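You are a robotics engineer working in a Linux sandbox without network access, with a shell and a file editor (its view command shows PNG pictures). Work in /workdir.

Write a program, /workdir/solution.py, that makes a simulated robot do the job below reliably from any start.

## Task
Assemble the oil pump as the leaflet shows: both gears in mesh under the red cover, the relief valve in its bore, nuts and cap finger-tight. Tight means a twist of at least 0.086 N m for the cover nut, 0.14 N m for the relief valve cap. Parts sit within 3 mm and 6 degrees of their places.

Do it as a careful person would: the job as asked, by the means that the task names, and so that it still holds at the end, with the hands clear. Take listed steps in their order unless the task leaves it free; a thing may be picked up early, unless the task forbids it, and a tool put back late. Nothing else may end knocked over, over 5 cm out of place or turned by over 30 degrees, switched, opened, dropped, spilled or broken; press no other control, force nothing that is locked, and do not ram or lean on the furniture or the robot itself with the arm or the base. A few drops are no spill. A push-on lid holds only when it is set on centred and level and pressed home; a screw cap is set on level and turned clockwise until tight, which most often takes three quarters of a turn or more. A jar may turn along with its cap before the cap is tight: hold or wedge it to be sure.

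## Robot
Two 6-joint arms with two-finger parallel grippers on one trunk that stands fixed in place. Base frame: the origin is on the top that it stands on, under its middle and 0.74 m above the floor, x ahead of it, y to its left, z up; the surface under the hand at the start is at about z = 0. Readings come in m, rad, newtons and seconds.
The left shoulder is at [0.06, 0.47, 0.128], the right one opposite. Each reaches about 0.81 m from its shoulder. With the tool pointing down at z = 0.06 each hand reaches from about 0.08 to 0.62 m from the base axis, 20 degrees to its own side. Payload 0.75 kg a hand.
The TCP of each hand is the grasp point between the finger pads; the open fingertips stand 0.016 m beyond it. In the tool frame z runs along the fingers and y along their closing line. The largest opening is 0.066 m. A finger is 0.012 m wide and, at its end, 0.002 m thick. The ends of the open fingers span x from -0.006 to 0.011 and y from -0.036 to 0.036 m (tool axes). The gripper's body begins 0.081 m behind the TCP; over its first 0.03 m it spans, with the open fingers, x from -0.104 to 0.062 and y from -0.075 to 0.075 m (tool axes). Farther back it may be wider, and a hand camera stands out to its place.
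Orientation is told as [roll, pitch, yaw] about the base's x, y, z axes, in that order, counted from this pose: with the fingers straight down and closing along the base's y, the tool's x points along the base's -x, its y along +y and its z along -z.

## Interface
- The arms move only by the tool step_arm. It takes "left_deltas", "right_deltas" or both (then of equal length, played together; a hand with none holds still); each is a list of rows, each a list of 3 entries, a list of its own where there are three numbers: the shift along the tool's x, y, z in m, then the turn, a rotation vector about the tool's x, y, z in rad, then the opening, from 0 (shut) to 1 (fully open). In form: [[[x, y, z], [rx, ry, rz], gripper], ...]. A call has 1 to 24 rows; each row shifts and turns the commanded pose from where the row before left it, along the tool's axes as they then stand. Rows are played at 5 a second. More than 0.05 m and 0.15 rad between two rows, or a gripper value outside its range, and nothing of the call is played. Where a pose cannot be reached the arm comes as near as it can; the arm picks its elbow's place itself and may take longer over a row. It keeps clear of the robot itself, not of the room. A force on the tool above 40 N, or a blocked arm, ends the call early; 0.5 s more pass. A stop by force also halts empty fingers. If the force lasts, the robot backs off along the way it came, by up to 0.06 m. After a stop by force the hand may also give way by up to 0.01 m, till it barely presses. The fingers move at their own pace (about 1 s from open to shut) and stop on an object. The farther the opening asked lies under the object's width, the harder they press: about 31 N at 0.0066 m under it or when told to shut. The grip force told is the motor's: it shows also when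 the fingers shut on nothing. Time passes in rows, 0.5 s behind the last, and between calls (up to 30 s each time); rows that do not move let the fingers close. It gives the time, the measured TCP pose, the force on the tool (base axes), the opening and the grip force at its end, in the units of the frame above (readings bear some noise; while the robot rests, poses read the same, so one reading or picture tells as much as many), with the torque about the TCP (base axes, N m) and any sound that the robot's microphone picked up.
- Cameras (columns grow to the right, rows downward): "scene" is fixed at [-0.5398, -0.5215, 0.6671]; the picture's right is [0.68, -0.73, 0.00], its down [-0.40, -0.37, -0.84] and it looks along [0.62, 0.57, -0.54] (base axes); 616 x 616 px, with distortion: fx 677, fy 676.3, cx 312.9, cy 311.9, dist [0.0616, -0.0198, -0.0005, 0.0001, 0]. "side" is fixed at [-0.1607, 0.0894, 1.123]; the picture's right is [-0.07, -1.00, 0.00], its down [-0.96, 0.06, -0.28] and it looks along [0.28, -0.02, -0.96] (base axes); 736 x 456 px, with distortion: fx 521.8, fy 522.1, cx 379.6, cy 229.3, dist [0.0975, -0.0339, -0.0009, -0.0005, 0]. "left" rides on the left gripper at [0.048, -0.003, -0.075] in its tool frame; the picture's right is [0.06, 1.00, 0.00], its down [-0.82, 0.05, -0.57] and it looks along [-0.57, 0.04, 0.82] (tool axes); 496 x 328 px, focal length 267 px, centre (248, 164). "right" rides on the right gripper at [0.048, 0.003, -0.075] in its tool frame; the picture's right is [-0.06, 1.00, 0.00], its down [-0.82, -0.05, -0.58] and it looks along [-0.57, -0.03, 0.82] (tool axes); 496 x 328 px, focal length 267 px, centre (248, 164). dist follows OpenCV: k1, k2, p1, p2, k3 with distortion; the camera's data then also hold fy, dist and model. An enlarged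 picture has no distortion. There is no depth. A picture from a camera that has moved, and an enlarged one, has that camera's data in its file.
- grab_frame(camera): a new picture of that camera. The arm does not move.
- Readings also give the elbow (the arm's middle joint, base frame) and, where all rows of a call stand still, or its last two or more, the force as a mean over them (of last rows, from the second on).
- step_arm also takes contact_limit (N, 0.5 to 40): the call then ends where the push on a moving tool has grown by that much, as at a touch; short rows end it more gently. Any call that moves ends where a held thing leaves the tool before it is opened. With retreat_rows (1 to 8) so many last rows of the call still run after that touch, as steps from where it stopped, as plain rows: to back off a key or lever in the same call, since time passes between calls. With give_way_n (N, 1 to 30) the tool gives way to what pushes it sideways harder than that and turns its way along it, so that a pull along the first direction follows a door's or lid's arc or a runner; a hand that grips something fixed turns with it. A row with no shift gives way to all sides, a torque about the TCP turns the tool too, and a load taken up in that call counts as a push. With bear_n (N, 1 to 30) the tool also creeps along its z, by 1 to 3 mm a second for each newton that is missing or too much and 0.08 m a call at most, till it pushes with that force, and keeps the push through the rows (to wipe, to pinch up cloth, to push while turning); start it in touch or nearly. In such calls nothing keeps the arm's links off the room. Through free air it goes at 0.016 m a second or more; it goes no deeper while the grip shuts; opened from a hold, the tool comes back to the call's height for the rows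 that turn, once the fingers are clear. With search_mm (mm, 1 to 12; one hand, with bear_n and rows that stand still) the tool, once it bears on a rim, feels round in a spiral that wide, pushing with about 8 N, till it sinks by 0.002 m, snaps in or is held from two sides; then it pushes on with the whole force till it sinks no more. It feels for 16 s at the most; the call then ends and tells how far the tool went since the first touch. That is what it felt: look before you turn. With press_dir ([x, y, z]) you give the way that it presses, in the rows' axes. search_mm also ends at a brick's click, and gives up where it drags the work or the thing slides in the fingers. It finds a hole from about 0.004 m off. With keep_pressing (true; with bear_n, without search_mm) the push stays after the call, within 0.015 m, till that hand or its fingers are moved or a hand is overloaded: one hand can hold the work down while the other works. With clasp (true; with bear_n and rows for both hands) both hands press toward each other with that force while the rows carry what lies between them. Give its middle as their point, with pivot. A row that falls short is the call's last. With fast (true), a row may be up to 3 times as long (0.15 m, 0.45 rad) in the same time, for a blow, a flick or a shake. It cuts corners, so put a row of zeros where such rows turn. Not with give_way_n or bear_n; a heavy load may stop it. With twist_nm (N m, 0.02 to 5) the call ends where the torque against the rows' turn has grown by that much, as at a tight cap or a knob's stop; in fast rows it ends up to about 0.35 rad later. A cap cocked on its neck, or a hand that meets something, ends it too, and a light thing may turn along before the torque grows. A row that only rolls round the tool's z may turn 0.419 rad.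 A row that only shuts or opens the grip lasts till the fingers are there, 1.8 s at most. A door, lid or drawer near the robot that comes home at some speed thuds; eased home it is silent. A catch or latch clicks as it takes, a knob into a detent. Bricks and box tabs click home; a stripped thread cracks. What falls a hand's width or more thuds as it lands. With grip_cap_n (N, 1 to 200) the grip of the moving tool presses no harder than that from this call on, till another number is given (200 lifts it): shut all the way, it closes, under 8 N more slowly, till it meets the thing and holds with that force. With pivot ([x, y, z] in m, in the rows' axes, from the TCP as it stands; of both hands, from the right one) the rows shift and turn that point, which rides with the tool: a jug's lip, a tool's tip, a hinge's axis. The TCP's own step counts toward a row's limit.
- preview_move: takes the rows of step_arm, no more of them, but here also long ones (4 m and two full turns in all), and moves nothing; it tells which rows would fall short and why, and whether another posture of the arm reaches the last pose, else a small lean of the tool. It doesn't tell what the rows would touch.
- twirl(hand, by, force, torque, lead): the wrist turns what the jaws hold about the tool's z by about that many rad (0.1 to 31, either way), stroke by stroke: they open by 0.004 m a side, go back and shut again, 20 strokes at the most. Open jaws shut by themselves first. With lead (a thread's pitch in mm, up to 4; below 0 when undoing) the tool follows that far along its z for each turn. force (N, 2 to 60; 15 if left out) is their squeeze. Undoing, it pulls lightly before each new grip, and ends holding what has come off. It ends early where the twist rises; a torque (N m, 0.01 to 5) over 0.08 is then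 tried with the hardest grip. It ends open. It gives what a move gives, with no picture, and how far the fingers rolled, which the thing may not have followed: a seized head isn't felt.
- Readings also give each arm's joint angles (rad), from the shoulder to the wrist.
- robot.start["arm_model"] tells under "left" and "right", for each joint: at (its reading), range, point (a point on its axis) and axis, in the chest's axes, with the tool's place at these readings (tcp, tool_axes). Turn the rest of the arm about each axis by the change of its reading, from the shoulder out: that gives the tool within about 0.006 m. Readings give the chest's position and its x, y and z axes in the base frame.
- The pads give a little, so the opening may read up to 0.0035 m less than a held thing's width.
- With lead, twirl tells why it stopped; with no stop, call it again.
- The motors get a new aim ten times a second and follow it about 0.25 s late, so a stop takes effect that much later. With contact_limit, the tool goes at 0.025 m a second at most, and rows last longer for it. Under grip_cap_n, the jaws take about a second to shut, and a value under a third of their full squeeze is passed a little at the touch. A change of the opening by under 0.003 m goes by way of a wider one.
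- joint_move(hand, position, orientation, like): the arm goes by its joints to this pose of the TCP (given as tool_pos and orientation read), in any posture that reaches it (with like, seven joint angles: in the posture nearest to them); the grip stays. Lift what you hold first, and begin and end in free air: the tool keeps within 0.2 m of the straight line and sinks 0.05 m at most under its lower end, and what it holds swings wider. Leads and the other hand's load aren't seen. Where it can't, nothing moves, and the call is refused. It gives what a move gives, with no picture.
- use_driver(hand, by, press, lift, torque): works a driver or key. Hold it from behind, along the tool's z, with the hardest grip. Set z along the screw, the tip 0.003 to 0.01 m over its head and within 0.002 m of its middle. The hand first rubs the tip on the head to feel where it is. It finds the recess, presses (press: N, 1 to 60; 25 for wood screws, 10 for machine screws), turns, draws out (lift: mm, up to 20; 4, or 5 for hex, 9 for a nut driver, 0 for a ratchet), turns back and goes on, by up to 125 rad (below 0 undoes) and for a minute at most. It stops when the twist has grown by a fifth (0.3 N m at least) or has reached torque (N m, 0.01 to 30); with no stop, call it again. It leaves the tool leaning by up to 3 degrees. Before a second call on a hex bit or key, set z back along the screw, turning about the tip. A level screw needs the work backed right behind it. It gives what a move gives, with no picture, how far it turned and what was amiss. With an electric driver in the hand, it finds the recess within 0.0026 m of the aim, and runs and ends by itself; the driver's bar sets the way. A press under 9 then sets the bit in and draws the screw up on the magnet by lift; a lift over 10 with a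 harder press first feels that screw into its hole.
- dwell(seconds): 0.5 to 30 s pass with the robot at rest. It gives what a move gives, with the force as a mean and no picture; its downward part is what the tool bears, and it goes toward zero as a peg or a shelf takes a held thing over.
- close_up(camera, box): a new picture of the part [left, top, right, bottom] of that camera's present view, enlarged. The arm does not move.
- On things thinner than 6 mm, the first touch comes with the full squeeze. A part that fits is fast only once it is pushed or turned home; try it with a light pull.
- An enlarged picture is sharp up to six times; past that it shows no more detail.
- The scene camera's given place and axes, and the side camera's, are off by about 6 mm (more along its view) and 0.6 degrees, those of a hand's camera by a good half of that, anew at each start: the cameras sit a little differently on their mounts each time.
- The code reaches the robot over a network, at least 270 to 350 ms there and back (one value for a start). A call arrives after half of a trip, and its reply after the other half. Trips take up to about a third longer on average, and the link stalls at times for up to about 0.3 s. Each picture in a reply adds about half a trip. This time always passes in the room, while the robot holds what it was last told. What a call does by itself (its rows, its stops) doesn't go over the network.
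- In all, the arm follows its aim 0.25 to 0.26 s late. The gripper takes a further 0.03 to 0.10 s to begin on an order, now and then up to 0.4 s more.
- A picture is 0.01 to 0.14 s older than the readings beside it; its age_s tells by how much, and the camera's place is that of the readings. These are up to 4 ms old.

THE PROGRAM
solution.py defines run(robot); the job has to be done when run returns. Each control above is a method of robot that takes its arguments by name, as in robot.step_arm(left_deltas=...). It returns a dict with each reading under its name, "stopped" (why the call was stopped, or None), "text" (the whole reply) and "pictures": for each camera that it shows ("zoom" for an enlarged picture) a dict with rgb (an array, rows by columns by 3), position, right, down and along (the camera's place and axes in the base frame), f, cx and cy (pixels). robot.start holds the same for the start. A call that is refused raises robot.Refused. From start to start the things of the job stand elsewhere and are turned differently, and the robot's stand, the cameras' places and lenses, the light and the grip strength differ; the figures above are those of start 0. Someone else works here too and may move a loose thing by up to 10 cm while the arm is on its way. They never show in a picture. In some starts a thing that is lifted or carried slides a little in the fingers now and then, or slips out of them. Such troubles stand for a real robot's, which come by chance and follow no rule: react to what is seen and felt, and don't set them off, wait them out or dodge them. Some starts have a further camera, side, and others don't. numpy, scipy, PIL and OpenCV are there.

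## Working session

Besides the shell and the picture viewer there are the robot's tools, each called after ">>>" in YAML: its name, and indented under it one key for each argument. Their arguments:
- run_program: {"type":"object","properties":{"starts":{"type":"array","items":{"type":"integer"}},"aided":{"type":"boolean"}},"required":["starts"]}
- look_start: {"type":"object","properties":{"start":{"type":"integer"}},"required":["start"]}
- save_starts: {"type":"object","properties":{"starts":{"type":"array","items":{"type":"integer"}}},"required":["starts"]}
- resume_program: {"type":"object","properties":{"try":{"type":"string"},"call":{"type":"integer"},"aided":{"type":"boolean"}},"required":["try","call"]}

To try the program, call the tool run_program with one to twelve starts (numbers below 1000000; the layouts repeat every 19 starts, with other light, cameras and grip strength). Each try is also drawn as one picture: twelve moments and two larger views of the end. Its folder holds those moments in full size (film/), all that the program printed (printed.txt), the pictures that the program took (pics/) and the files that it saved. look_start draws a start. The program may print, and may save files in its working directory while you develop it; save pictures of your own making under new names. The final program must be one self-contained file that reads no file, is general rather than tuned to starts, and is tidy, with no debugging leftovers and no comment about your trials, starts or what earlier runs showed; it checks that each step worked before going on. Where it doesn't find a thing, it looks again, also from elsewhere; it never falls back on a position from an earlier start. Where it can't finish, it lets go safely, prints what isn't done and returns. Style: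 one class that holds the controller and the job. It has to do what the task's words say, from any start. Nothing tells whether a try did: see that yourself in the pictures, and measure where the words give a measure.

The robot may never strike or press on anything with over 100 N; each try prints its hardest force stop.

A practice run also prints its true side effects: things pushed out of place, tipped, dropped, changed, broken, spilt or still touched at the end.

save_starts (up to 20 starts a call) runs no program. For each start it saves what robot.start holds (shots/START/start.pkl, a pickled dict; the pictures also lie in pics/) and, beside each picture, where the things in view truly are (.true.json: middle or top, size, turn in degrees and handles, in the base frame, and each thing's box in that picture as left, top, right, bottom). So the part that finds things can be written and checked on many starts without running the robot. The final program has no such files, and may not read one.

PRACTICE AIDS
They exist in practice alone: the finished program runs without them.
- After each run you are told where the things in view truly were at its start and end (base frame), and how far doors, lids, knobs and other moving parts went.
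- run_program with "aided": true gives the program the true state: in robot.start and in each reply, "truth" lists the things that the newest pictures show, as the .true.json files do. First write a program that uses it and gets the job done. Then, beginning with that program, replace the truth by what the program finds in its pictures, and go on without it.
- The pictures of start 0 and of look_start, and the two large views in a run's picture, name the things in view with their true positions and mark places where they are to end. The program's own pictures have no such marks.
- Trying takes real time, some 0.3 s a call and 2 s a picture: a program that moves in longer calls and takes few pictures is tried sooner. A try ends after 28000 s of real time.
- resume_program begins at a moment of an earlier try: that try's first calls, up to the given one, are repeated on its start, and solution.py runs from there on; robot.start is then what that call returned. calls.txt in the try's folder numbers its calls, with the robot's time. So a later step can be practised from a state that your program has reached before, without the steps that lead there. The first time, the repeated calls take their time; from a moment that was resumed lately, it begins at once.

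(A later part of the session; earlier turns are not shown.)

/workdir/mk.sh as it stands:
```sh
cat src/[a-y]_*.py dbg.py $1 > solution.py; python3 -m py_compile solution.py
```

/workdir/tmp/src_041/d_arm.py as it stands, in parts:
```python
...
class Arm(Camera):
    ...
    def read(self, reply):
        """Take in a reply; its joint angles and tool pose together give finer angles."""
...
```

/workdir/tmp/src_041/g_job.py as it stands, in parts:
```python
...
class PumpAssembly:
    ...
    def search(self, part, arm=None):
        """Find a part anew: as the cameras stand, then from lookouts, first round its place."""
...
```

```bash
cd /workdir && cat src/e_find.py; cat ev.sh; grep -n "cover" src/b_shapes.py
```

```text
# ------------------------------------------------------------- finding things

def sheet(x, up):
    """A point of the leaflet's face, by its x and its share of the way up."""
    return np.array([x, -96 + 139 * up, 265 * up])


def leaflet_shape():
    s = Shape('white', 1, 2 * np.pi, 4)
    for up in (0, 0.32, 0.61, 1):
        s.line(sheet(-210, up), sheet(210, up))
    for x, top in ((-210, 1), (0, 0.9), (210, 1)):
        s.line(sheet(x, 0), sheet(x, top))
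    return s


LEAFLET = leaflet_shape()
LEAFLET_POINTS = np.array([point for x in np.linspace(-210, 210, 29) for up in np.linspace(0, 1, 21)
                           for point in (sheet(x, up), (x, 192 * up - 96, 0))])
WHOLE_VIEW = None
BENCH_CELLS = np.mgrid[-60:450:10, -540:541:10, 0:1].reshape(3, -1).T.astype(float)


def cells_near(T, distance):
    return np.linalg.norm(BENCH_CELLS[:, :2] - T[:2, 3], axis=1) < distance


def colour_masks(view):
    """Sort the pixels by how they differ from the green bench around them."""
    r, g, b = cv2.split(np.log(cv2.GaussianBlur(view.rgb.astype(np.float32), (0, 0), 1.0) + 6))
    tones = np.dstack([r - g, b - g, g])
    u, v = view.project(BENCH_CELLS[view.open_to(BENCH_CELLS)]).astype(int).T
    samples = tones[v, u] if len(u) > 20 else tones[::8, ::8].reshape(-1, 3)
    tones -= np.median(samples[samples[:, 0] <= np.percentile(samples[:, 0], 40)], axis=0)
    green = np.float32((tones[..., 0] < 0.15) & (tones[..., 1] < 0.2))
    green = cv2.erode(green, None, iterations=2)[..., None]
    window = (int(60 * view.scale(view.on_plane(view.size / 2, 0))) + 9,) * 2
    tones -= cv2.blur(tones * green, window) / (cv2.blur(green, window)[..., None] + 0.01)
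    red, blue, light = cv2.split(tones)
    masks = {'red': (red > 0.65) & (red + 1.2 * blue > 0.4),
             'brass': (red > 0.3) & (blue < -0.15) & (red + 1.2 * blue <= 0.4),
             'blue': blue > 0.25,
             'white': (red > 0.15) & (light > 0.15) & (red < 0.65),
             'thing': (red + 0.1 * np.abs(light) > 0.13) | (blue > 0.2)}
    masks['grey'] = masks['thing'] & ~(masks['red'] | masks['brass'] | masks['blue'])
    return masks


def find_leaflet(view):
    """Match the leaflet, by its white rim and its three red drawings."""
    masks = colour_masks(view)
    white, red = (cv2.blur(masks[name].astype(np.float32), (5, 5)) for name in ('white', 'red'))
    probes = [(red, x, up, 4) for x, up in ((150, 0.78), (-100, 0.19), (100, 0.13))]
    for rim, weight in ((-10, 1), (14, -1)):
        probes += [(white, x, up, weight)
                   for x in (-180, -30, 30, 180) for up in (-rim / 300, 1 + rim / 300)]
        probes += [(white, x, up, weight)
                   for x in (210 + rim, -210 - rim) for up in (0.1, 0.28, 0.45, 0.75)]
    cells = np.mgrid[-800:900:8, -900:900:8].transpose(1, 2, 0).astype(float)
    maps, points, tries = [], [], []
    for mask, x, up, weight in probes:
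        points.append(sheet(x, up))
        pixels = view.project(np.insert(cells, 2, points[-1][2], 2))
        maps.append(weight * cv2.remap(mask, np.float32(pixels), None, cv2.INTER_LINEAR))
    for yaw in np.arange(0, 360, 3) * DEG:
        offsets = (apply(upright(0, 0, 0, yaw), points) / 8).round().astype(int)
        total = sum(m[35 + i:i - 35, 35 + j:j - 35] for m, (i, j, _) in zip(maps, offsets))
        i, j = np.unravel_index(total.argmax(), total.shape)
        tries.append((total.max(), upright(*cells[i + 35, j + 35], 0, yaw)))
    score, T = max(tries, key=lambda t: t[0])
    match = refine(LEAFLET, T, [view], [20, 20, 8, 0.01, 0.01, 0.1], (16, 10, 6, 4))
    match.score = score  #DBG
    return match if score > 10 else Match(T)


def blots(view, mask):
    """The patches of a mask that nothing known explains: their middles and sizes in pixels."""
    mask = cv2.morphologyEx(np.uint8(mask), cv2.MORPH_OPEN, np.ones((3, 3), np.uint8))
    pixels = np.argwhere(mask[::2, ::2])[:, ::-1] * 2
    points = view.on_plane(pixels, -0.5)
    keep = ((points > BENCH_CELLS.min(0) - 20) & (points < BENCH_CELLS.max(0) + 20)).all(1)
    keep[keep] = view.open_to(points[keep])
    left = np.zeros_like(mask[::2, ::2])
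    left[tuple(pixels[keep].T[::-1] // 2)] = 1
    left = cv2.erode(left, np.ones((2, 2), np.uint8))
    _, _, stats, middles = cv2.connectedComponentsWithStats(left)
    found = []
    for (*_, width, height, count), pixel in zip(stats[1:], 2 * middles[1:] - 1):
        area = 4 * (count + width + height)
        if area > 40 * view.scale(view.on_plane(pixel, 10)) ** 2 and count > 0.22 * width * height:
            found.append((pixel, area))
    return sorted(found, key=lambda blot: -blot[1])


def overlap(view, masks, shape, T):
    """How well a shape at T covers pixels of its colour, with none round it, and how many."""
    corners = view.project(apply(T, shape.edges[::5, :3]))
    step = int(np.ptp(corners, axis=0).max() / 40) + 1
    left, top = np.maximum(corners.min(0) - 7 * step, 0).astype(int)
    right, bottom = np.minimum(corners.max(0) + 7 * step, view.size).astype(int)
    if right <= left or bottom <= top:
        return 0.0, 0.0
    v, u = np.mgrid[top:bottom:step, left:right:step]
    eye = view.T[:3, 3]
    distance = np.linalg.norm(apply(T, EZ * shape.height / 2) - eye)
    points = eye + view.rays(np.c_[u.ravel(), v.ravel()]) * distance
    seen = view.open_to(points).reshape(u.shape)
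    inside = shape.hides(apply(inv(T), 2 * points - eye), apply(inv(T), eye)).reshape(u.shape)
    away = cv2.distanceTransform(np.uint8(~inside), cv2.DIST_L2, 3)
    rim = seen & (away > 1.5) & (away < 6)
    filled = (masks['thing'][v, u] * 1.0 + masks[shape.colour][v, u]) / 2
    if (seen & inside).sum() <= 0.6 * inside.sum() or not rim.any():
        return 0.0, 0.0
    covered = filled[seen & inside]
    return covered.mean() - filled[rim].mean(), covered.sum() * step ** 2


def tell_gear(view, kind, T):
    """A matched gear's kind and pose, put right where the drive's hexagon clearly tells."""
    drive, tries = SHAPES['drive'], []
    ends = [end for end in (T, T @ pose(EZ * (TEETH_Z0 + TEETH_Z1), DOWN)) if end[2, 2] > -0.5]
    for end, tooth in itertools.product(ends, range(5)):
        guess = end @ upright(0, 0, 0, tooth * np.pi / 5)
        which, _, pixels, normals = view.outline(drive, guess)
        stub, share = drive.edges[which, 2] > 52, 0.5
        if stub.sum() > 100:
            reach = max(0.45 * view.scale(T[:3, 3]), 1.2)
            offsets, strengths = view.edges_near(pixels[stub], normals[stub], reach + 1)
            share = ((np.abs(offsets) < reach) & (strengths > 0.15)).any(1).mean()
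        tries.append((share, guess))
    share, guess = max(tries, key=lambda t: t[0])
    return ('drive', guess) if share > 0.62 else (kind if share > 0.38 else 'idler', T)


def recognise(view, ray, parts, propped):
    """The kind of part that best explains the thing along a ray, and its match; else None.

    A part that may be propped up by another is tried at all tilts.
    """
    masks, pixel = colour_masks(view), view.project(view.T[:3, 3] + 100 * ray)
    best = -np.inf, None, None
    postures = [(part, tilt) for part in parts
                for tilt in (range(0, 181, 20) if propped else RESTS.get(part.kind, [0]))]
    for part, tilt in postures:
        shape, tries = part.shape, []
        period = 2 * np.pi if tilt % 180 else shape.period
        for yaw in np.arange(0, period + 0.01, min(4 / shape.reach, 0.17)):
            T = part.resting(tilt, yaw)
            height = part.middle(T)[2]
            guess = upright(*view.on_plane(pixel, height)[:2]) @ T
            score, shift = view.slide(shape, guess, 6 + shape.reach / 2, 0.4 + shape.reach / 60)
            tries.append((score, upright(*view.on_plane(pixel + shift, height)[:2]) @ T))
        for score, T in sorted(tries, key=lambda t: -t[0])[:2]:
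            if score < 0.2:
                break
            match = right_way_round(view, shape, locate(view, shape, T, 3, 1.3 if tilt else 0))
            if match.share > 0.57 and abs(tilt_of(match.T) - tilt * DEG) < 0.25:
                fill, area = overlap(view, masks, shape, match.T)
                merit = 2 * score + match.share + fill
                rank = merit + np.log(match.share * match.count * (area + 1) ** 2) - tilt / 600
                match.parts = score, match.share, fill, merit  #DBG
                if merit > 1.8 and rank > best[0]:
                    best = rank, part.kind, match
    _, kind, match = best
    if kind in GEARS:
        parts = match.parts  #DBG
        kind, T = tell_gear(view, kind, match.T)
        match = refine(SHAPES[kind], T, [view], [10, 10, 10, 0.1, 0.1, 0.1], (0.6, 0.4, 0.3))
        match.parts = parts  #DBG
    return kind, match


def guesses_on(view, body, part):
    """The likeliest poses, at any tilt, of a part that may have come to lie on the body."""
    bare, middle, tries = copy.copy(view), apply(body.T, (0, 10, DECK_Z + 12)), []
    bare.blockers = [(shape, T) for shape, T in view.blockers if shape is not body.shape]
    for tilt in np.arange(0, 181, 15) * DEG:
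        for axis in ring(tilt, corners=int(30 * np.sin(tilt)) + 1):
            T = pose(rotation=rot(np.r_[axis, 0]) @ body.T[:3, :3])
            T = pose(middle - part.middle(T)) @ T
            score, shift = bare.slide(part.shape, T, body.shape.reach, 0.4 + part.shape.reach / 60)
            tries.append((score, view.swing(middle, shift) @ T))
    tries.sort(key=lambda t: -t[0])
    return [locate(bare, part.shape, T, 3, 0.33).T for _, T in tries[:12]]


def open_beyond(view, arm):
    """Whether the bright room, and no dim wall, shows beyond the bench's end beside an arm."""
    def brightness(near, far, rank):
        points = np.array([arm.base + x * EX + y * arm.outward
                           for x in range(120, 200, 5) for y in range(near, far, 5)])
        u, v = view.project(points[view.open_to(points)]).astype(int).T
        return np.log(np.percentile(np.r_[view.rgb[v, u, 0], 0], rank) + 6.0)

    view.contrast = brightness(200, 330, 90) - brightness(-30, 60, 60)  #DBG
    return brightness(200, 330, 90) - brightness(-30, 60, 60) > 0.5


# events of a batch
for d in runs/$1_*; do echo "== $d $(grep -m1 ' force' $d/log.txt | cut -d' ' -f5) $(tail -1 $d/printed.txt | cut -c1-60) $(grep 'STATE end' $d/log.txt | cut -d' ' -f1)"; grep "SETBACK\|lost_\|HIDDEN\|DRAG" $d/log.txt | cut -c1-120 | head -${2:-10}; done
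173:def cover_shape():
253:          'cover': cover_shape(), 'nut': nut_shape(), 'plunger': plunger_shape(),
```

```bash
cd /workdir && cat > tmp/slips.py <<'E'
import glob,re
n=0
for f in sorted(glob.glob('runs/0[2-4]*/log.txt')):
    L=open(f).read().split('\n')
    n+=1
    plan=None
    for i,l in enumerate(L):
        m=re.search(r'PLAN (\w+)',l)
        if m: plan=m.group(1)
        if 'SETBACK' in l and ('left the' in l):
            tr=[x for x in L[i:i+60] if 'TRUE '+str(plan) in x][:1]
            fo=[x for x in L[i:i+60] if 'found_'+str(plan) in x][:1]
            print(f.split('/')[1],plan,l[:14],'|',tr[0].split('TRUE')[1] if tr else '', '|', fo[0].split('share')[1][:70] if fo else '')
print(n)
E
python3 tmp/slips.py
```

```text
024_start1 cap 564:983/1283 S |  cap [ 113. -145.   -7.] 19.0 90 |  0.795 424 T [ 107.86 -129.73   13.65] yaw 20.3 tilt 90.2 lm None
024_start3 idler 89:184/308 SET |  idler [263. 427.  -6.] 145.0 90 |  0.868 612 T [240.51 405.8   20.52] yaw 146.0 tilt 91.2 lm None
026_start16 idler 106:226/449 SE |  idler [ 236. -298.    0.] 180.0 90 |  0.683 524 T [ 235.56 -277.02   20.37] yaw 0.2 tilt 91.0 lm None
026_start17 idler 118:256/381 SE |  idler [156. 285.   0.] 40.0 0 | 
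026_start17 cover 223:442/588 SE |  cover [82. 89.  0.] -130.0 0 |  0.941 273 T [82.48 87.27 -0.02] yaw -130.5 tilt 0.0 lm 13
027_start19 idler 299:742/1493 S |  idler [ 71. 292. -16.] -26.0 134 |  0.788 617 T [ 58.37 277.76   5.09] yaw 126.6 tilt 47.2 lm None
027_start24 drive 78:182/348 SET |  drive [282. 134.  -6.] -19.0 90 |  0.638 834 T [270.35 105.88  19.76] yaw 160.5 tilt 90.0 lm None
027_start24 drive 118:324/783 SE |  drive [324. 160.  -6.] 167.0 90 |  0.792 741 T [316.96 129.25  19.94] yaw 168.1 tilt 90.3 lm None
027_start26 drive 107:293/660 SE |  drive [166.  11.  -6.] -19.0 90 |  0.688 759 T [154.12 -21.54  19.66] yaw 158.9 tilt 90.7 lm None
027_start30 plunger 396:704/974 SE |  plunger [142. 110.  -3.] -75.0 90 |  0.663 282 T [165.59 114.96   6.82] yaw -75.7 tilt 90.5 lm None
028_start24 cover 236:479/853 SE |  cover [ 97. 258.   0.] 73.0 0 |  0.91 434 T [ 96.22 259.49   0.17] yaw 73.3 tilt 0.0 lm 15
028_start29 drive 85:253/583 SET |  drive [ 47. 132.   0.] 81.0 90 |  0.656 721 T [ 86.52 126.68  18.25] yaw -84.8 tilt 85.9 lm None
028_start39 idler 203:413/636 SE |  idler [272. 305. -11.] 148.0 134 |  0.778 325 T [245.76 285.09   5.01] yaw 149.6 tilt 46.9 lm None
028_start46 idler 581:1034/1726  |  | 
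028_start47 cover 233:490/800 SE |  cover [144. 261.   0.] 90.0 0 |  0.811 546 T [144.41 261.34  -0.03] yaw 89.5 tilt 0.0 lm 15
029_start58 drive 103:219/371 SE |  drive [180. 147.   0.] 117.0 90 |  0.728 793 T [148.23 130.66  20.47] yaw 118.2 tilt 91.2 lm None
029_start60 idler 120:237/359 SE |  idler [ 103. -125.  -12.] -8.0 76 |  0.584 567 T [ 104.3  -150.5    18.95] yaw -173.1 tilt 86.8 lm None
030_start17 idler 118:266/479 SE |  idler [ 96. 319. -16.] -176.0 134 |  0.829 468 T [106.65 302.25   4.6 ] yaw -150.7 tilt 46.1 lm None
030_start60 cover 175:346/573 SE |  cover [118. 174.   0.] 146.0 0 |  0.983 242 T [114.3  171.8   -0.17] yaw 146.8 tilt 0.0 lm 13
030_start66 cover 157:346/679 SE |  cover [139. 332.   0.] 97.0 0 |  0.94 517 T [140.1  331.71  -0.05] yaw 97.0 tilt 0.0 lm 12
031_start73 drive 113:246/493 SE |  drive [ 289. -266.   -8.] -147.0 90 |  0.634 738 T [ 271.92 -241.67   19.25] yaw 32.3 tilt 89.3 lm None
033_start77 nut 220:426/708 SE |  nut [  -6. -266.   69.] 36.0 0 | 
033_start80 drive 66:139/306 SET |  drive [196.  74.  -8.] 28.0 90 |  0.689 636 T [178.34 102.08  19.36] yaw 29.5 tilt 88.9 lm None
033_start80 drive 108:261/613 SE |  drive [ 84. -45.   0.] -101.0 0 |  0.865 652 T [ 82.33 -46.37   0.17] yaw 79.6 tilt 0.0 lm 13
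035_start103 cap 547:885/1666 S |  cap [111. 121.   0.] -137.0 0 |  0.914 395 T [109.86 120.02  -0.41] yaw 43.3 tilt 0.0 lm 12
035_start110 cap 498:865/1591 S |  cap [ 246. -168.   -7.] -53.0 90 |  0.858 424 T [ 252.63 -159.4    13.81] yaw -53.9 tilt 90.6 lm None
035_start129 cover 138:259/456 SE |  cover [ 19. 282.   0.] 113.0 0 |  1.0 223 T [ 18.43 281.64  -0.02] yaw 112.4 tilt 0.0 lm 11
037_start111 cover 117:229/430 SE |  cover [ 217. -203.    0.] 12.0 0 |  0.928 442 T [ 216.95 -207.13   -0.31] yaw 12.4 tilt 0.0 lm 11
038_start111 cover 121:241/390 SE |  cover [ 215. -193.    0.] 19.0 0 |  0.897 389 T [ 215.9  -196.39   -0.05] yaw 18.9 tilt 0.0 lm 11
038_start130 idler 95:204/374 SET |  idler [ 101. -238.   -8.] 112.0 90 |  0.794 652 T [ 124.83 -234.33   20.63] yaw -67.6 tilt 91.5 lm None
038_start142 cap 523:912/1284 S |  cap [  8. -75.   0.] -85.0 90 |  0.837 520 T [ -8.69 -77.03  13.54] yaw 94.9 tilt 89.8 lm None
040_start182 cap 263:479/581 SE |  cap [  15. -275.   -7.] 157.0 90 |  0.815 475 T [  12.91 -289.13   14.  ] yaw 156.5 tilt 91.3 lm None
041_start195 cover 247:582/1108 S |  cover [100. 254.   0.] 75.0 0 |  0.968 432 T [ 96.49 255.04   0.09] yaw 73.8 tilt 0.0 lm 12
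196
```

```bash
cd /workdir && cat full.py audit.py && sh mk.sh full.py
```

```text
def run(robot):
    j=Dev(robot)
    try: j.assemble()
    except Exception as e: print(repr(e)); j.log(traceback.format_exc())
    j.state('end')
def audit(j):
    def rel(arm,part):
        r=j.robot.grab_frame(camera=arm.name); tr=r['truth']; j.calls+=1
        b=[t for t in tr if t['name']=='oil pump body'][0]
        p=min((t for t in tr if NAMES.get(t['name'])==part.kind),key=lambda t:apart(true_pose(t),part.T))
        return p['yaw']-b['yaw'],b['yaw']
    def twist(arm,a):
        t=[j.roll(arm,a,2)]
        for _ in range(2): j.send(arm,[arm.command]*3); t.append(arm.torque[2])
        return round(float(np.mean(t)),3)
    for part,seat,_ in j.steps:
        if part.kind not in THREADS: continue
        j.bench.letdowns=[]
        _,arm,first,whole=j.bench.sweep(part,part.T[:3,3],j.bench.obstacles([part])); g=flats_of(part.kind)[0]
        arm.width,arm.opening=g.width,g.loose; j.hover(arm,first,25); j.look(arm,j.body)
        free=[twist(arm,0.04) for _ in range(4)]
        T=j.take_flats(arm,part,seat,first); j.settle(arm,raised(T,12),1.5); j.settle(arm,T,.8); T=j.take_flats(arm,part,seat,first); j.settle(arm,T,.8)
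        r0,b0=rel(arm,part); j.set_fingers(arm,0); out=[]
        for k in range(14):
            t=twist(arm,0.03); r,b=rel(arm,part); out.append((t,round(wrap(r0-r,360)),round(wrap(b0-b,360))))
            if out[-1][1]>=4 or t>0.33 or out[-1][2]>4: break
        j.log('AUDIT',part.kind,'free',np.mean(free[1:]),out); j.send(arm,[arm.balance(arm.q)]); j.let_go(arm)
    for a in j.arms: j.park(a)
def run(robot):
    j=Dev(robot)
    try: j.assemble(); j.state('end'); audit(j)
    except Exception as e: print(repr(e)); j.log(traceback.format_exc())
```

>>> run_program:
  starts: [301001,302113,303229,304331,305447,306559,307661,308777,309883,310991,311107,312219]
  aided: true

```text
start 301001: the program ran to its end; ended at 1142 s after 658 calls; force stops 0; side effects: none; picture: runs/043_start301001/film.png
truly, at the start (base frame, m): oil pump body middle [0.094, -0.198, 0.039], turned 147.0 degrees; drive gear middle [0.085, -0.016, 0.035], turned 67.0 degrees; idler gear middle [0.236, 0.399, 0.025], turned 71.0 degrees; pump cover middle [0.129, 0.204, 0.013], turned 170.0 degrees; relief plunger middle [0.272, -0.032, 0.018], turned 49.0 degrees; relief spring middle [0.143, -0.085, 0.014], turned -3.0 degrees; cover nut middle [0.119, -0.362, 0.006], turned 52.0 degrees; cover nut middle [0.39, -0.204, 0.006], turned 2.0 degrees; relief valve cap middle [0.235, 0.025, 0.017], turned -41.0 degrees; leaflet middle [0.447, 0.059, 0.133], turned -80.0 degrees; duct tape middle [0.5, -0.35, 0.024], turned -78.0 degrees
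truly, at the end (base frame, m): oil pump body middle [0.091, -0.204, 0.039], turned 147.0 degrees; drive gear middle [0.112, -0.204, 0.047], turned -168.0 degrees; idler gear middle [0.083, -0.185, 0.037], turned 156.0 degrees; pump cover middle [0.097, -0.194, 0.061], turned 147.0 degrees; relief plunger middle [0.07, -0.236, 0.052], turned 32.0 degrees; relief spring middle [0.071, -0.236, 0.062], turned 0.0 degrees; cover nut middle [0.056, -0.168, 0.067], turned -37.0 degrees; cover nut middle [0.138, -0.221, 0.068], turned -117.0 degrees; relief valve cap middle [0.07, -0.236, 0.065], turned -43.0 degrees; duct tape middle [0.5, -0.35, 0.024], turned -78.0 degrees; leaflet middle [0.447, 0.059, 0.133], turned -80.0 degrees
The oil pump is assembled.

start 302113: the program ran to its end; ended at 974 s after 534 calls; force stops 0; side effects: none; picture: runs/043_start302113/film.png
truly, at the start (base frame, m): oil pump body middle [0.224, -0.1, 0.039], turned 79.0 degrees; drive gear middle [0.074, -0.065, 0.035], turned 68.0 degrees; idler gear middle [0.267, 0.253, 0.025], turned -91.0 degrees; pump cover middle [0.032, 0.268, 0.013], turned -39.0 degrees; relief plunger middle [0.105, -0.329, 0.018], turned 62.0 degrees; relief spring middle [0.214, -0.339, 0.014], turned -39.0 degrees; cover nut middle [0.265, -0.236, 0.006], turned 64.0 degrees; cover nut middle [0.004, -0.285, 0.006], turned 52.0 degrees; relief valve cap middle [0.111, -0.194, 0.017], turned -174.0 degrees; leaflet middle [0.431, -0.05, 0.133], turned -94.0 degrees; duct tape middle [0.5, -0.45, 0.024], turned -78.0 degrees
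truly, at the end (base frame, m): oil pump body middle [0.222, -0.103, 0.039], turned 78.0 degrees; drive gear middle [0.23, -0.123, 0.047], turned 168.0 degrees; idler gear middle [0.237, -0.088, 0.037], turned -138.0 degrees; pump cover middle [0.233, -0.106, 0.061], turned 78.0 degrees; relief plunger middle [0.184, -0.095, 0.052], turned 15.0 degrees; relief spring middle [0.185, -0.095, 0.062], turned -58.0 degrees; cover nut middle [0.243, -0.057, 0.067], turned 119.0 degrees; cover nut middle [0.223, -0.153, 0.067], turned -28.0 degrees; relief valve cap middle [0.184, -0.095, 0.065], turned 115.0 degrees; duct tape middle [0.5, -0.45, 0.024], turned -78.0 degrees; leaflet middle [0.431, -0.05, 0.133], turned -94.0 degrees
The oil pump is assembled.

start 303229: the program ran to its end; ended at 996 s after 600 calls; force stops 0; side effects: none; picture: runs/043_start303229/film.png
truly, at the start (base frame, m): oil pump body middle [0.133, -0.013, 0.039], turned -176.0 degrees; drive gear middle [0.031, -0.327, 0.028], turned -179.0 degrees; idler gear middle [0.161, -0.123, 0.025], turned -94.0 degrees; pump cover middle [0.203, -0.274, 0.013], turned 35.0 degrees; relief plunger middle [0.025, -0.104, 0.018], turned -116.0 degrees; relief spring middle [0.104, 0.257, 0.014], turned 96.0 degrees; cover nut middle [0.247, 0.09, 0.006], turned -126.0 degrees; cover nut middle [0.198, 0.348, 0.006], turned 70.0 degrees; relief valve cap middle [0.114, 0.121, 0.017], turned -137.0 degrees
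truly, at the end (base frame, m): oil pump body middle [0.131, -0.013, 0.039], turned -180.0 degrees; drive gear middle [0.148, -0.001, 0.047], turned 59.0 degrees; idler gear middle [0.114, -0.001, 0.037], turned -149.0 degrees; pump cover middle [0.131, -0.002, 0.061], turned -180.0 degrees; relief plunger middle [0.131, -0.052, 0.052], turned -8.0 degrees; relief spring middle [0.131, -0.053, 0.062], turned -130.0 degrees; cover nut middle [0.18, -0.002, 0.067], turned 77.0 degrees; cover nut middle [0.082, -0.002, 0.067], turned 71.0 degrees; relief valve cap middle [0.131, -0.052, 0.065], turned -8.0 degrees; door lever middle [0.511, -0.672, 0.281], turned to -0.0 degrees (shut 0.0, open 40.0)
truly, parts that move: door lever turns from 0 (shut) to 40 (open) degrees: -0 at the start, -0 to -0 on the way, -0 at the end
The oil pump is assembled.

start 304331: the program ran to its end; ended at 1036 s after 584 calls; force stops 0; side effects: none; picture: runs/043_start304331/film.png
truly, at the start (base frame, m): oil pump body middle [0.133, -0.013, 0.039], turned -176.0 degrees; drive gear middle [0.031, -0.327, 0.028], turned -179.0 degrees; idler gear middle [0.161, -0.123, 0.025], turned -94.0 degrees; pump cover middle [0.203, -0.274, 0.013], turned 35.0 degrees; relief plunger middle [0.025, -0.104, 0.018], turned -116.0 degrees; relief spring middle [0.104, 0.257, 0.014], turned 96.0 degrees; cover nut middle [0.247, 0.09, 0.006], turned -126.0 degrees; cover nut middle [0.198, 0.348, 0.006], turned 70.0 degrees; relief valve cap middle [0.114, 0.121, 0.017], turned -137.0 degrees
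truly, at the end (base frame, m): oil pump body middle [0.132, -0.006, 0.039], turned 179.0 degrees; drive gear middle [0.149, 0.006, 0.047], turned 74.0 degrees; idler gear middle [0.114, 0.006, 0.037], turned -129.0 degrees; pump cover middle [0.132, 0.006, 0.061], turned 179.0 degrees; relief plunger middle [0.132, -0.045, 0.052], turned 4.0 degrees; relief spring middle [0.132, -0.044, 0.062], turned -135.0 degrees; cover nut middle [0.181, 0.005, 0.067], turned 102.0 degrees; cover nut middle [0.083, 0.006, 0.067], turned 86.0 degrees; relief valve cap middle [0.131, -0.044, 0.065], turned 8.0 degrees
The oil pump is assembled.

start 305447: the program ran to its end; ended at 1031 s after 595 calls; force stops 0; side effects: none; picture: runs/043_start305447/film.png
truly, at the start (base frame, m): oil pump body middle [0.094, -0.198, 0.039], turned 147.0 degrees; drive gear middle [0.085, -0.016, 0.035], turned 68.0 degrees; idler gear middle [0.235, 0.399, 0.025], turned 71.0 degrees; pump cover middle [0.129, 0.204, 0.013], turned 170.0 degrees; relief plunger middle [0.272, -0.032, 0.018], turned 49.0 degrees; relief spring middle [0.143, -0.085, 0.014], turned -3.0 degrees; cover nut middle [0.119, -0.362, 0.006], turned 52.0 degrees; cover nut middle [0.39, -0.204, 0.006], turned 2.0 degrees; relief valve cap middle [0.235, 0.025, 0.017], turned -41.0 degrees; leaflet middle [0.447, 0.059, 0.133], turned -80.0 degrees; duct tape middle [0.5, -0.35, 0.024], turned -78.0 degrees
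truly, at the end (base frame, m): oil pump body middle [0.092, -0.202, 0.039], turned 145.0 degrees; drive gear middle [0.113, -0.202, 0.047], turned -169.0 degrees; idler gear middle [0.084, -0.182, 0.037], turned -99.0 degrees; pump cover middle [0.098, -0.192, 0.061], turned 145.0 degrees; relief plunger middle [0.07, -0.234, 0.052], turned 32.0 degrees; relief spring middle [0.07, -0.233, 0.062], turned 1.0 degrees; cover nut middle [0.058, -0.165, 0.067], turned -50.0 degrees; cover nut middle [0.139, -0.22, 0.067], turned -92.0 degrees; relief valve cap middle [0.07, -0.234, 0.065], turned -43.0 degrees; duct tape middle [0.5, -0.35, 0.024], turned -78.0 degrees; leaflet middle [0.447, 0.059, 0.133], turned -80.0 degrees
The oil pump is assembled.

start 306559: the program ran to its end; ended at 970 s after 558 calls; force stops 0; side effects: none; picture: runs/043_start306559/film.png
truly, at the start (base frame, m): oil pump body middle [0.224, -0.1, 0.039], turned 79.0 degrees; drive gear middle [0.074, -0.065, 0.035], turned 68.0 degrees; idler gear middle [0.267, 0.253, 0.025], turned -91.0 degrees; pump cover middle [0.032, 0.268, 0.013], turned -39.0 degrees; relief plunger middle [0.105, -0.33, 0.018], turned 62.0 degrees; relief spring middle [0.214, -0.34, 0.014], turned -39.0 degrees; cover nut middle [0.265, -0.236, 0.006], turned 64.0 degrees; cover nut middle [0.004, -0.285, 0.006], turned 52.0 degrees; relief valve cap middle [0.111, -0.194, 0.017], turned -174.0 degrees; duct tape middle [0.5, -0.45, 0.024], turned -78.0 degrees; leaflet middle [0.431, -0.05, 0.133], turned -94.0 degrees
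truly, at the end (base frame, m): oil pump body middle [0.219, -0.107, 0.039], turned 78.0 degrees; drive gear middle [0.227, -0.126, 0.047], turned 168.0 degrees; idler gear middle [0.234, -0.092, 0.037], turned -138.0 degrees; pump cover middle [0.231, -0.109, 0.061], turned 78.0 degrees; relief plunger middle [0.181, -0.098, 0.052], turned 5.0 degrees; relief spring middle [0.181, -0.099, 0.062], turned -59.0 degrees; cover nut middle [0.241, -0.061, 0.067], turned 122.0 degrees; cover nut middle [0.22, -0.157, 0.067], turned -27.0 degrees; relief valve cap middle [0.181, -0.099, 0.065], turned 112.0 degrees; duct tape middle [0.5, -0.45, 0.024], turned -78.0 degrees; leaflet middle [0.431, -0.05, 0.133], turned -94.0 degrees
The oil pump is assembled.

start 307661: the program ran to its end; ended at 1000 s after 554 calls; force stops 0; side effects: none; picture: runs/043_start307661/film.png
truly, at the start (base frame, m): oil pump body middle [0.224, -0.1, 0.039], turned 79.0 degrees; drive gear middle [0.074, -0.065, 0.035], turned 68.0 degrees; idler gear middle [0.267, 0.253, 0.025], turned -91.0 degrees; pump cover middle [0.032, 0.268, 0.013], turned -39.0 degrees; relief plunger middle [0.105, -0.33, 0.018], turned 62.0 degrees; relief spring middle [0.214, -0.34, 0.014], turned -39.0 degrees; cover nut middle [0.265, -0.236, 0.006], turned 64.0 degrees; cover nut middle [0.004, -0.285, 0.006], turned 52.0 degrees; relief valve cap middle [0.111, -0.194, 0.017], turned -174.0 degrees; duct tape middle [0.5, -0.45, 0.024], turned -78.0 degrees; leaflet middle [0.431, -0.05, 0.133], turned -94.0 degrees
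truly, at the end (base frame, m): oil pump body middle [0.221, -0.106, 0.039], turned 79.0 degrees; drive gear middle [0.228, -0.125, 0.047], turned 168.0 degrees; idler gear middle [0.235, -0.091, 0.037], turned -138.0 degrees; pump cover middle [0.232, -0.109, 0.061], turned 79.0 degrees; relief plunger middle [0.183, -0.098, 0.052], turned 4.0 degrees; relief spring middle [0.183, -0.098, 0.062], turned -59.0 degrees; cover nut middle [0.222, -0.156, 0.067], turned -69.0 degrees; cover nut middle [0.242, -0.06, 0.067], turned 179.0 degrees; relief valve cap middle [0.183, -0.098, 0.065], turned 125.0 degrees; duct tape middle [0.5, -0.45, 0.024], turned -78.0 degrees; leaflet middle [0.431, -0.05, 0.133], turned -94.0 degrees
The oil pump is assembled.

start 308777: the program ran to its end; ended at 1057 s after 609 calls; force stops 0; side effects: none; picture: runs/043_start308777/film.png
truly, at the start (base frame, m): oil pump body middle [0.133, -0.013, 0.039], turned -176.0 degrees; drive gear middle [0.031, -0.327, 0.028], turned -179.0 degrees; idler gear middle [0.161, -0.123, 0.025], turned -94.0 degrees; pump cover middle [0.203, -0.274, 0.013], turned 35.0 degrees; relief plunger middle [0.025, -0.104, 0.018], turned -116.0 degrees; relief spring middle [0.104, 0.257, 0.014], turned 96.0 degrees; cover nut middle [0.247, 0.09, 0.006], turned -126.0 degrees; cover nut middle [0.198, 0.348, 0.006], turned 70.0 degrees; relief valve cap middle [0.114, 0.121, 0.017], turned -137.0 degrees
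truly, at the end (base frame, m): oil pump body middle [0.132, -0.008, 0.039], turned -177.0 degrees; drive gear middle [0.148, 0.004, 0.047], turned 78.0 degrees; idler gear middle [0.113, 0.002, 0.037], turned -125.0 degrees; pump cover middle [0.131, 0.003, 0.061], turned -177.0 degrees; relief plunger middle [0.134, -0.047, 0.052], turned 1.0 degrees; cover nut middle [0.18, 0.006, 0.067], turned 107.0 degrees; cover nut middle [0.082, 0.0, 0.067], turned 75.0 degrees; relief valve cap middle [0.134, -0.047, 0.065], turned 11.0 degrees; door lever middle [0.511, -0.672, 0.281], turned to -0.0 degrees (shut 0.0, open 40.0)
truly, parts that move: door lever turns from 0 (shut) to 40 (open) degrees: -0 at the start, -0 to -0 on the way, -0 at the end
The oil pump is assembled.

start 309883: the program ran to its end; ended at 554 s after 102 calls; force stops 0; side effects: none; picture: runs/043_start309883/film.png
truly, at the start (base frame, m): oil pump body middle [0.193, 0.005, 0.039], turned 12.0 degrees; drive gear middle [0.279, 0.379, 0.035], turned -128.0 degrees; idler gear middle [0.101, 0.198, 0.025], turned -76.0 degrees; pump cover middle [0.101, 0.289, 0.013], turned 7.0 degrees; relief plunger middle [0.258, 0.131, 0.018], turned -104.0 degrees; relief spring middle [0.041, -0.094, 0.014], turned 72.0 degrees; cover nut middle [-0.003, -0.216, 0.006], turned -84.0 degrees; cover nut middle [0.099, -0.126, 0.006], turned 53.0 degrees; relief valve cap middle [0.275, -0.154, 0.017], turned -123.0 degrees; leaflet middle [0.455, 0.107, 0.133], turned -91.0 degrees; duct tape middle [0.5, -0.35, 0.024], turned -78.0 degrees
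truly, at the end (base frame, m): oil pump body middle [0.193, 0.005, 0.039], turned 12.0 degrees; drive gear middle [0.343, 0.26, 0.019], turned 151.0 degrees; idler gear middle [0.101, 0.198, 0.025], turned -76.0 degrees; pump cover middle [0.101, 0.289, 0.013], turned 7.0 degrees; relief plunger middle [0.258, 0.131, 0.018], turned -104.0 degrees; relief spring middle [0.041, -0.094, 0.014], turned 72.0 degrees; cover nut middle [-0.003, -0.216, 0.006], turned -84.0 degrees; cover nut middle [0.099, -0.126, 0.006], turned 53.0 degrees; relief valve cap middle [0.275, -0.154, 0.017], turned -123.0 degrees; duct tape middle [0.5, -0.35, 0.024], turned -78.0 degrees; leaflet middle [0.455, 0.107, 0.133], turned -91.0 degrees
Not done: drive, idler, cover, nut, nut, plunger, spring, cap; no hand can take the drive.

start 310991: the program ran to its end; ended at 1096 s after 590 calls; force stops 0; side effects: none; picture: runs/043_start310991/film.png
truly, at the start (base frame, m): oil pump body middle [0.236, 0.107, 0.039], turned 83.0 degrees; drive gear middle [0.107, -0.017, 0.035], turned 92.0 degrees; idler gear middle [0.221, 0.411, 0.025], turned -96.0 degrees; pump cover middle [0.049, 0.327, 0.013], turned 33.0 degrees; relief plunger middle [0.135, -0.1, 0.018], turned 71.0 degrees; relief spring middle [-0.001, -0.163, 0.014], turned 48.0 degrees; cover nut middle [0.241, -0.292, 0.006], turned 48.0 degrees; cover nut middle [0.089, -0.251, 0.006], turned 167.0 degrees; relief valve cap middle [0.116, -0.341, 0.017], turned 83.0 degrees; leaflet middle [0.416, 0.158, 0.133], turned -90.0 degrees; duct tape middle [0.5, -0.35, 0.024], turned -78.0 degrees
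truly, at the end (base frame, m): oil pump body middle [0.236, 0.108, 0.039], turned 84.0 degrees; drive gear middle [0.246, 0.089, 0.047], turned -156.0 degrees; idler gear middle [0.25, 0.124, 0.037], turned -163.0 degrees; pump cover middle [0.247, 0.106, 0.061], turned 83.0 degrees; relief plunger middle [0.198, 0.112, 0.052], turned 4.0 degrees; relief spring middle [0.198, 0.113, 0.062], turned -63.0 degrees; cover nut middle [0.242, 0.058, 0.067], turned -172.0 degrees; cover nut middle [0.253, 0.155, 0.067], turned 26.0 degrees; relief valve cap middle [0.198, 0.112, 0.065], turned -78.0 degrees; duct tape middle [0.5, -0.35, 0.024], turned -78.0 degrees; leaflet middle [0.416, 0.158, 0.133], turned -90.0 degrees
The oil pump is assembled.

start 311107: the program ran to its end; ended at 1310 s after 778 calls; force stops 0; side effects: none; picture: runs/043_start311107/film.png
truly, at the start (base frame, m): oil pump body middle [0.045, -0.3, 0.039], turned -169.0 degrees; drive gear middle [0.123, 0.179, 0.035], turned 133.0 degrees; idler gear middle [0.328, 0.267, 0.025], turned 109.0 degrees; pump cover middle [0.147, 0.014, 0.013], turned -90.0 degrees; relief plunger middle [0.233, -0.04, 0.018], turned 52.0 degrees; relief spring middle [0.171, -0.253, 0.014], turned 118.0 degrees; cover nut middle [0.231, -0.192, 0.006], turned 90.0 degrees; cover nut middle [0.27, -0.044, 0.006], turned -165.0 degrees; relief valve cap middle [0.111, -0.117, 0.017], turned -32.0 degrees; duct tape middle [0.5, -0.35, 0.024], turned -78.0 degrees; leaflet middle [0.416, -0.002, 0.133], turned -96.0 degrees
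truly, at the end (base frame, m): oil pump body middle [0.046, -0.274, 0.039], turned -172.0 degrees; drive gear middle [0.061, -0.26, 0.047], turned -21.0 degrees; idler gear middle [0.027, -0.265, 0.037], turned 56.0 degrees; pump cover middle [0.044, -0.262, 0.061], turned -172.0 degrees; relief plunger middle [0.052, -0.312, 0.052], turned 54.0 degrees; relief spring middle [0.052, -0.312, 0.062], turned 161.0 degrees; cover nut middle [0.093, -0.255, 0.067], turned 144.0 degrees; cover nut middle [-0.004, -0.269, 0.067], turned -19.0 degrees; relief valve cap middle [0.052, -0.312, 0.065], turned -30.0 degrees; duct tape middle [0.5, -0.35, 0.024], turned -78.0 degrees
The oil pump is assembled.

start 312219: the program ran to its end; ended at 949 s after 551 calls; force stops 0; side effects: none; picture: runs/043_start312219/film.png
truly, at the start (base frame, m): oil pump body middle [0.203, -0.097, 0.039], turned -161.0 degrees; drive gear middle [0.278, 0.298, 0.035], turned 143.0 degrees; idler gear middle [0.203, 0.023, 0.025], turned 164.0 degrees; pump cover middle [0.039, 0.247, 0.013], turned 92.0 degrees; relief plunger middle [0.107, 0.082, 0.018], turned -33.0 degrees; relief spring middle [0.174, -0.326, 0.014], turned 67.0 degrees; cover nut middle [0.172, -0.228, 0.006], turned 131.0 degrees; cover nut middle [0.096, -0.2, 0.006], turned 173.0 degrees; relief valve cap middle [0.016, -0.151, 0.017], turned 121.0 degrees; duct tape middle [0.5, -0.45, 0.024], turned -78.0 degrees
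truly, at the end (base frame, m): oil pump body middle [0.2, -0.103, 0.039], turned -162.0 degrees; drive gear middle [0.213, -0.087, 0.047], turned -42.0 degrees; idler gear middle [0.18, -0.098, 0.037], turned 132.0 degrees; pump cover middle [0.196, -0.093, 0.061], turned -163.0 degrees; relief plunger middle [0.212, -0.139, 0.052], turned -28.0 degrees; relief spring middle [0.213, -0.139, 0.062], turned 106.0 degrees; cover nut middle [0.243, -0.077, 0.067], turned -88.0 degrees; cover nut middle [0.15, -0.107, 0.067], turned 133.0 degrees; relief valve cap middle [0.212, -0.14, 0.065], turned 142.0 degrees; duct tape middle [0.5, -0.45, 0.024], turned -78.0 degrees; leaflet middle [0.444, -0.047, 0.133], turned -104.0 degrees
The oil pump is assembled.
```

```bash
cd /workdir && cp tmp/good_042.py solution.py; sh ev.sh 043 8 | grep -v glimpse; sed -n '/PLAN drive/,$p' runs/043_start309883/log.txt | grep -v "settle\|lower" | cut -c1-150 | head -40; ls runs/043_start309883 | tail -40
```

```text
== runs/043_start301001 20.0 The oil pump is assembled. 658:1141/1284
106:223/446 #38 lost_idler share 0.065 554 T [218.2  384.82   4.74] yaw -11.0 tilt 6.2 lm 8
109:223/464 SETBACK the idler was not where it had been
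== runs/043_start302113 33.2 The oil pump is assembled. 534:973/1140
== runs/043_start303229 28.0 The oil pump is assembled. 600:996/1167
327:537/701 SETBACK the nut did not go in
== runs/043_start304331 29.7 The oil pump is assembled. 584:1036/1227
== runs/043_start305447 24.9 The oil pump is assembled. 595:1031/1186
== runs/043_start306559 23.5 The oil pump is assembled. 558:970/1193
== runs/043_start307661 33.4 The oil pump is assembled. 554:1000/1209
== runs/043_start308777 33.4 The oil pump is assembled. 609:1057/1236
== runs/043_start309883  Not done: drive, idler, cover, nut, nut, plunger, spring, ca 102:554/1024
50:130/305 #27 lost_drive share 0.005 577 T [287.19 392.51   1.25] yaw 65.1 tilt 4.7 lm 7
54:130/362 SETBACK the drive was not where it had been
61:156/475 SETBACK no hand can take the drive
65:156/538 SETBACK no hand can take the drive
67:156/572 SETBACK no hand can take the drive
69:156/602 SETBACK no hand can take the drive
71:156/631 SETBACK no hand can take the drive
73:156/657 SETBACK no hand can take the drive
== runs/043_start310991 30.6 The oil pump is assembled. 590:1096/1235
495:924/1044 SETBACK the cap did not go in
== runs/043_start311107 22.7 The oil pump is assembled. 778:1310/1496
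48:108/272 DRAG right [  48.2  -257.37    0.  ] 156.222
454:840/1027 DRAG right [  48.2  -257.37    0.  ] 97.832
== runs/043_start312219 32.8 The oil pump is assembled. 551:949/1108
46:121/298 PLAN drive left 0.0 lean 0.0 direct True
47:127/300 travel left 4 [285.44 380.   129.9 ] [-0.27 -0.47 -0.85 -0.03 -0.03  0.03]
48:127/302 #26 look_drive share 0.854 601 T [284.22 379.4    0.5 ] yaw 51.9 tilt 0.0 lm 7
50:130/303     TRUE drive [343. 260. -17.] 151.0 105
50:130/305 #27 lost_drive share 0.005 577 T [287.19 392.51   1.25] yaw 65.1 tilt 4.7 lm 7
50:130/305 SEARCH drive
54:130/362 #28 found_drive share 0.753 769 T [357.87 291.4   28.24] yaw -29.6 tilt 105.1 lm None
54:130/362 found by side [0.24 0.76 0.62 1.86]
54:130/362 SETBACK the drive was not where it had been
57:156/417 SEARCH drive
61:156/475 #29 found_drive share 0.765 762 T [357.86 291.41  28.27] yaw -29.6 tilt 105.2 lm None
61:156/475 found by side [0.25 0.77 0.62 1.88]
61:156/475 SETBACK no hand can take the drive
61:156/498 SEARCH drive
65:156/538 #30 found_drive share 0.766 762 T [357.85 291.4   28.29] yaw -29.6 tilt 105.2 lm None
65:156/538 found by side [0.24 0.77 0.62 1.86]
65:156/538 SETBACK no hand can take the drive
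65:156/553 SEARCH drive
67:156/572 #31 found_drive share 0.766 762 T [357.87 291.41  28.26] yaw -29.6 tilt 105.1 lm None
67:156/572 found by side [0.24 0.77 0.62 1.87]
67:156/572 SETBACK no hand can take the drive
67:156/584 SEARCH drive
69:156/602 #32 found_drive share 0.772 762 T [357.88 291.4   28.29] yaw -29.7 tilt 105.2 lm None
69:156/602 found by side [0.24 0.77 0.62 1.87]
69:156/602 SETBACK no hand can take the drive
69:156/613 SEARCH drive
71:156/631 #33 found_drive share 0.76 762 T [357.86 291.41  28.28] yaw -29.6 tilt 105.2 lm None
71:156/631 found by side [0.24 0.76 0.62 1.86]
71:156/631 SETBACK no hand can take the drive
71:156/641 SEARCH drive
73:156/657 #34 found_drive share 0.76 762 T [357.86 291.4   28.28] yaw -29.6 tilt 105.2 lm None
73:156/657 found by side [0.24 0.76 0.62 1.87]
73:156/657 SETBACK no hand can take the drive
73:156/666 SEARCH drive
75:156/681 #35 found_drive share 0.766 762 T [357.88 291.4   28.25] yaw -29.6 tilt 105.1 lm None
75:156/681 found by side [0.24 0.77 0.61 1.87]
75:156/681 SETBACK no hand can take the drive
75:156/690 SEARCH drive
79:156/719 #36 found_drive share 0.675 763 T [357.58 292.55  30.55] yaw -31.2 tilt 109.7 lm None
79:156/719 found by side [0.24 0.68 0.64 1.8 ]
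v008_found_drive.jpg
v009_found_idler.jpg
v010_found_cap.jpg
v011_found_plunger.jpg
v012_look_body.jpg
v013_look_cover.jpg
v014_look_plunger.jpg
v015_look_body.jpg
v016_look_idler.jpg
v017_look_plunger.jpg
v018_look_idler.jpg
v019_look_nut.jpg
v020_look_plunger.jpg
v021_look_spring.jpg
v022_look_cap.jpg
v023_look_nut.jpg
v024_look_nut.jpg
v025_look_spring.jpg
v026_look_drive.jpg
v027_lost_drive.jpg
v028_found_drive.jpg
v029_found_drive.jpg
v030_found_drive.jpg
v031_found_drive.jpg
v032_found_drive.jpg
v033_found_drive.jpg
v034_found_drive.jpg
v035_found_drive.jpg
v036_found_drive.jpg
v037_found_drive.jpg
v038_found_drive.jpg
v039_found_drive.jpg
v040_found_drive.jpg
v041_found_drive.jpg
v042_found_drive.jpg
v043_found_drive.jpg
v044_found_drive.jpg
v045_found_drive.jpg
wall_left.pkl
wall_right.pkl
```

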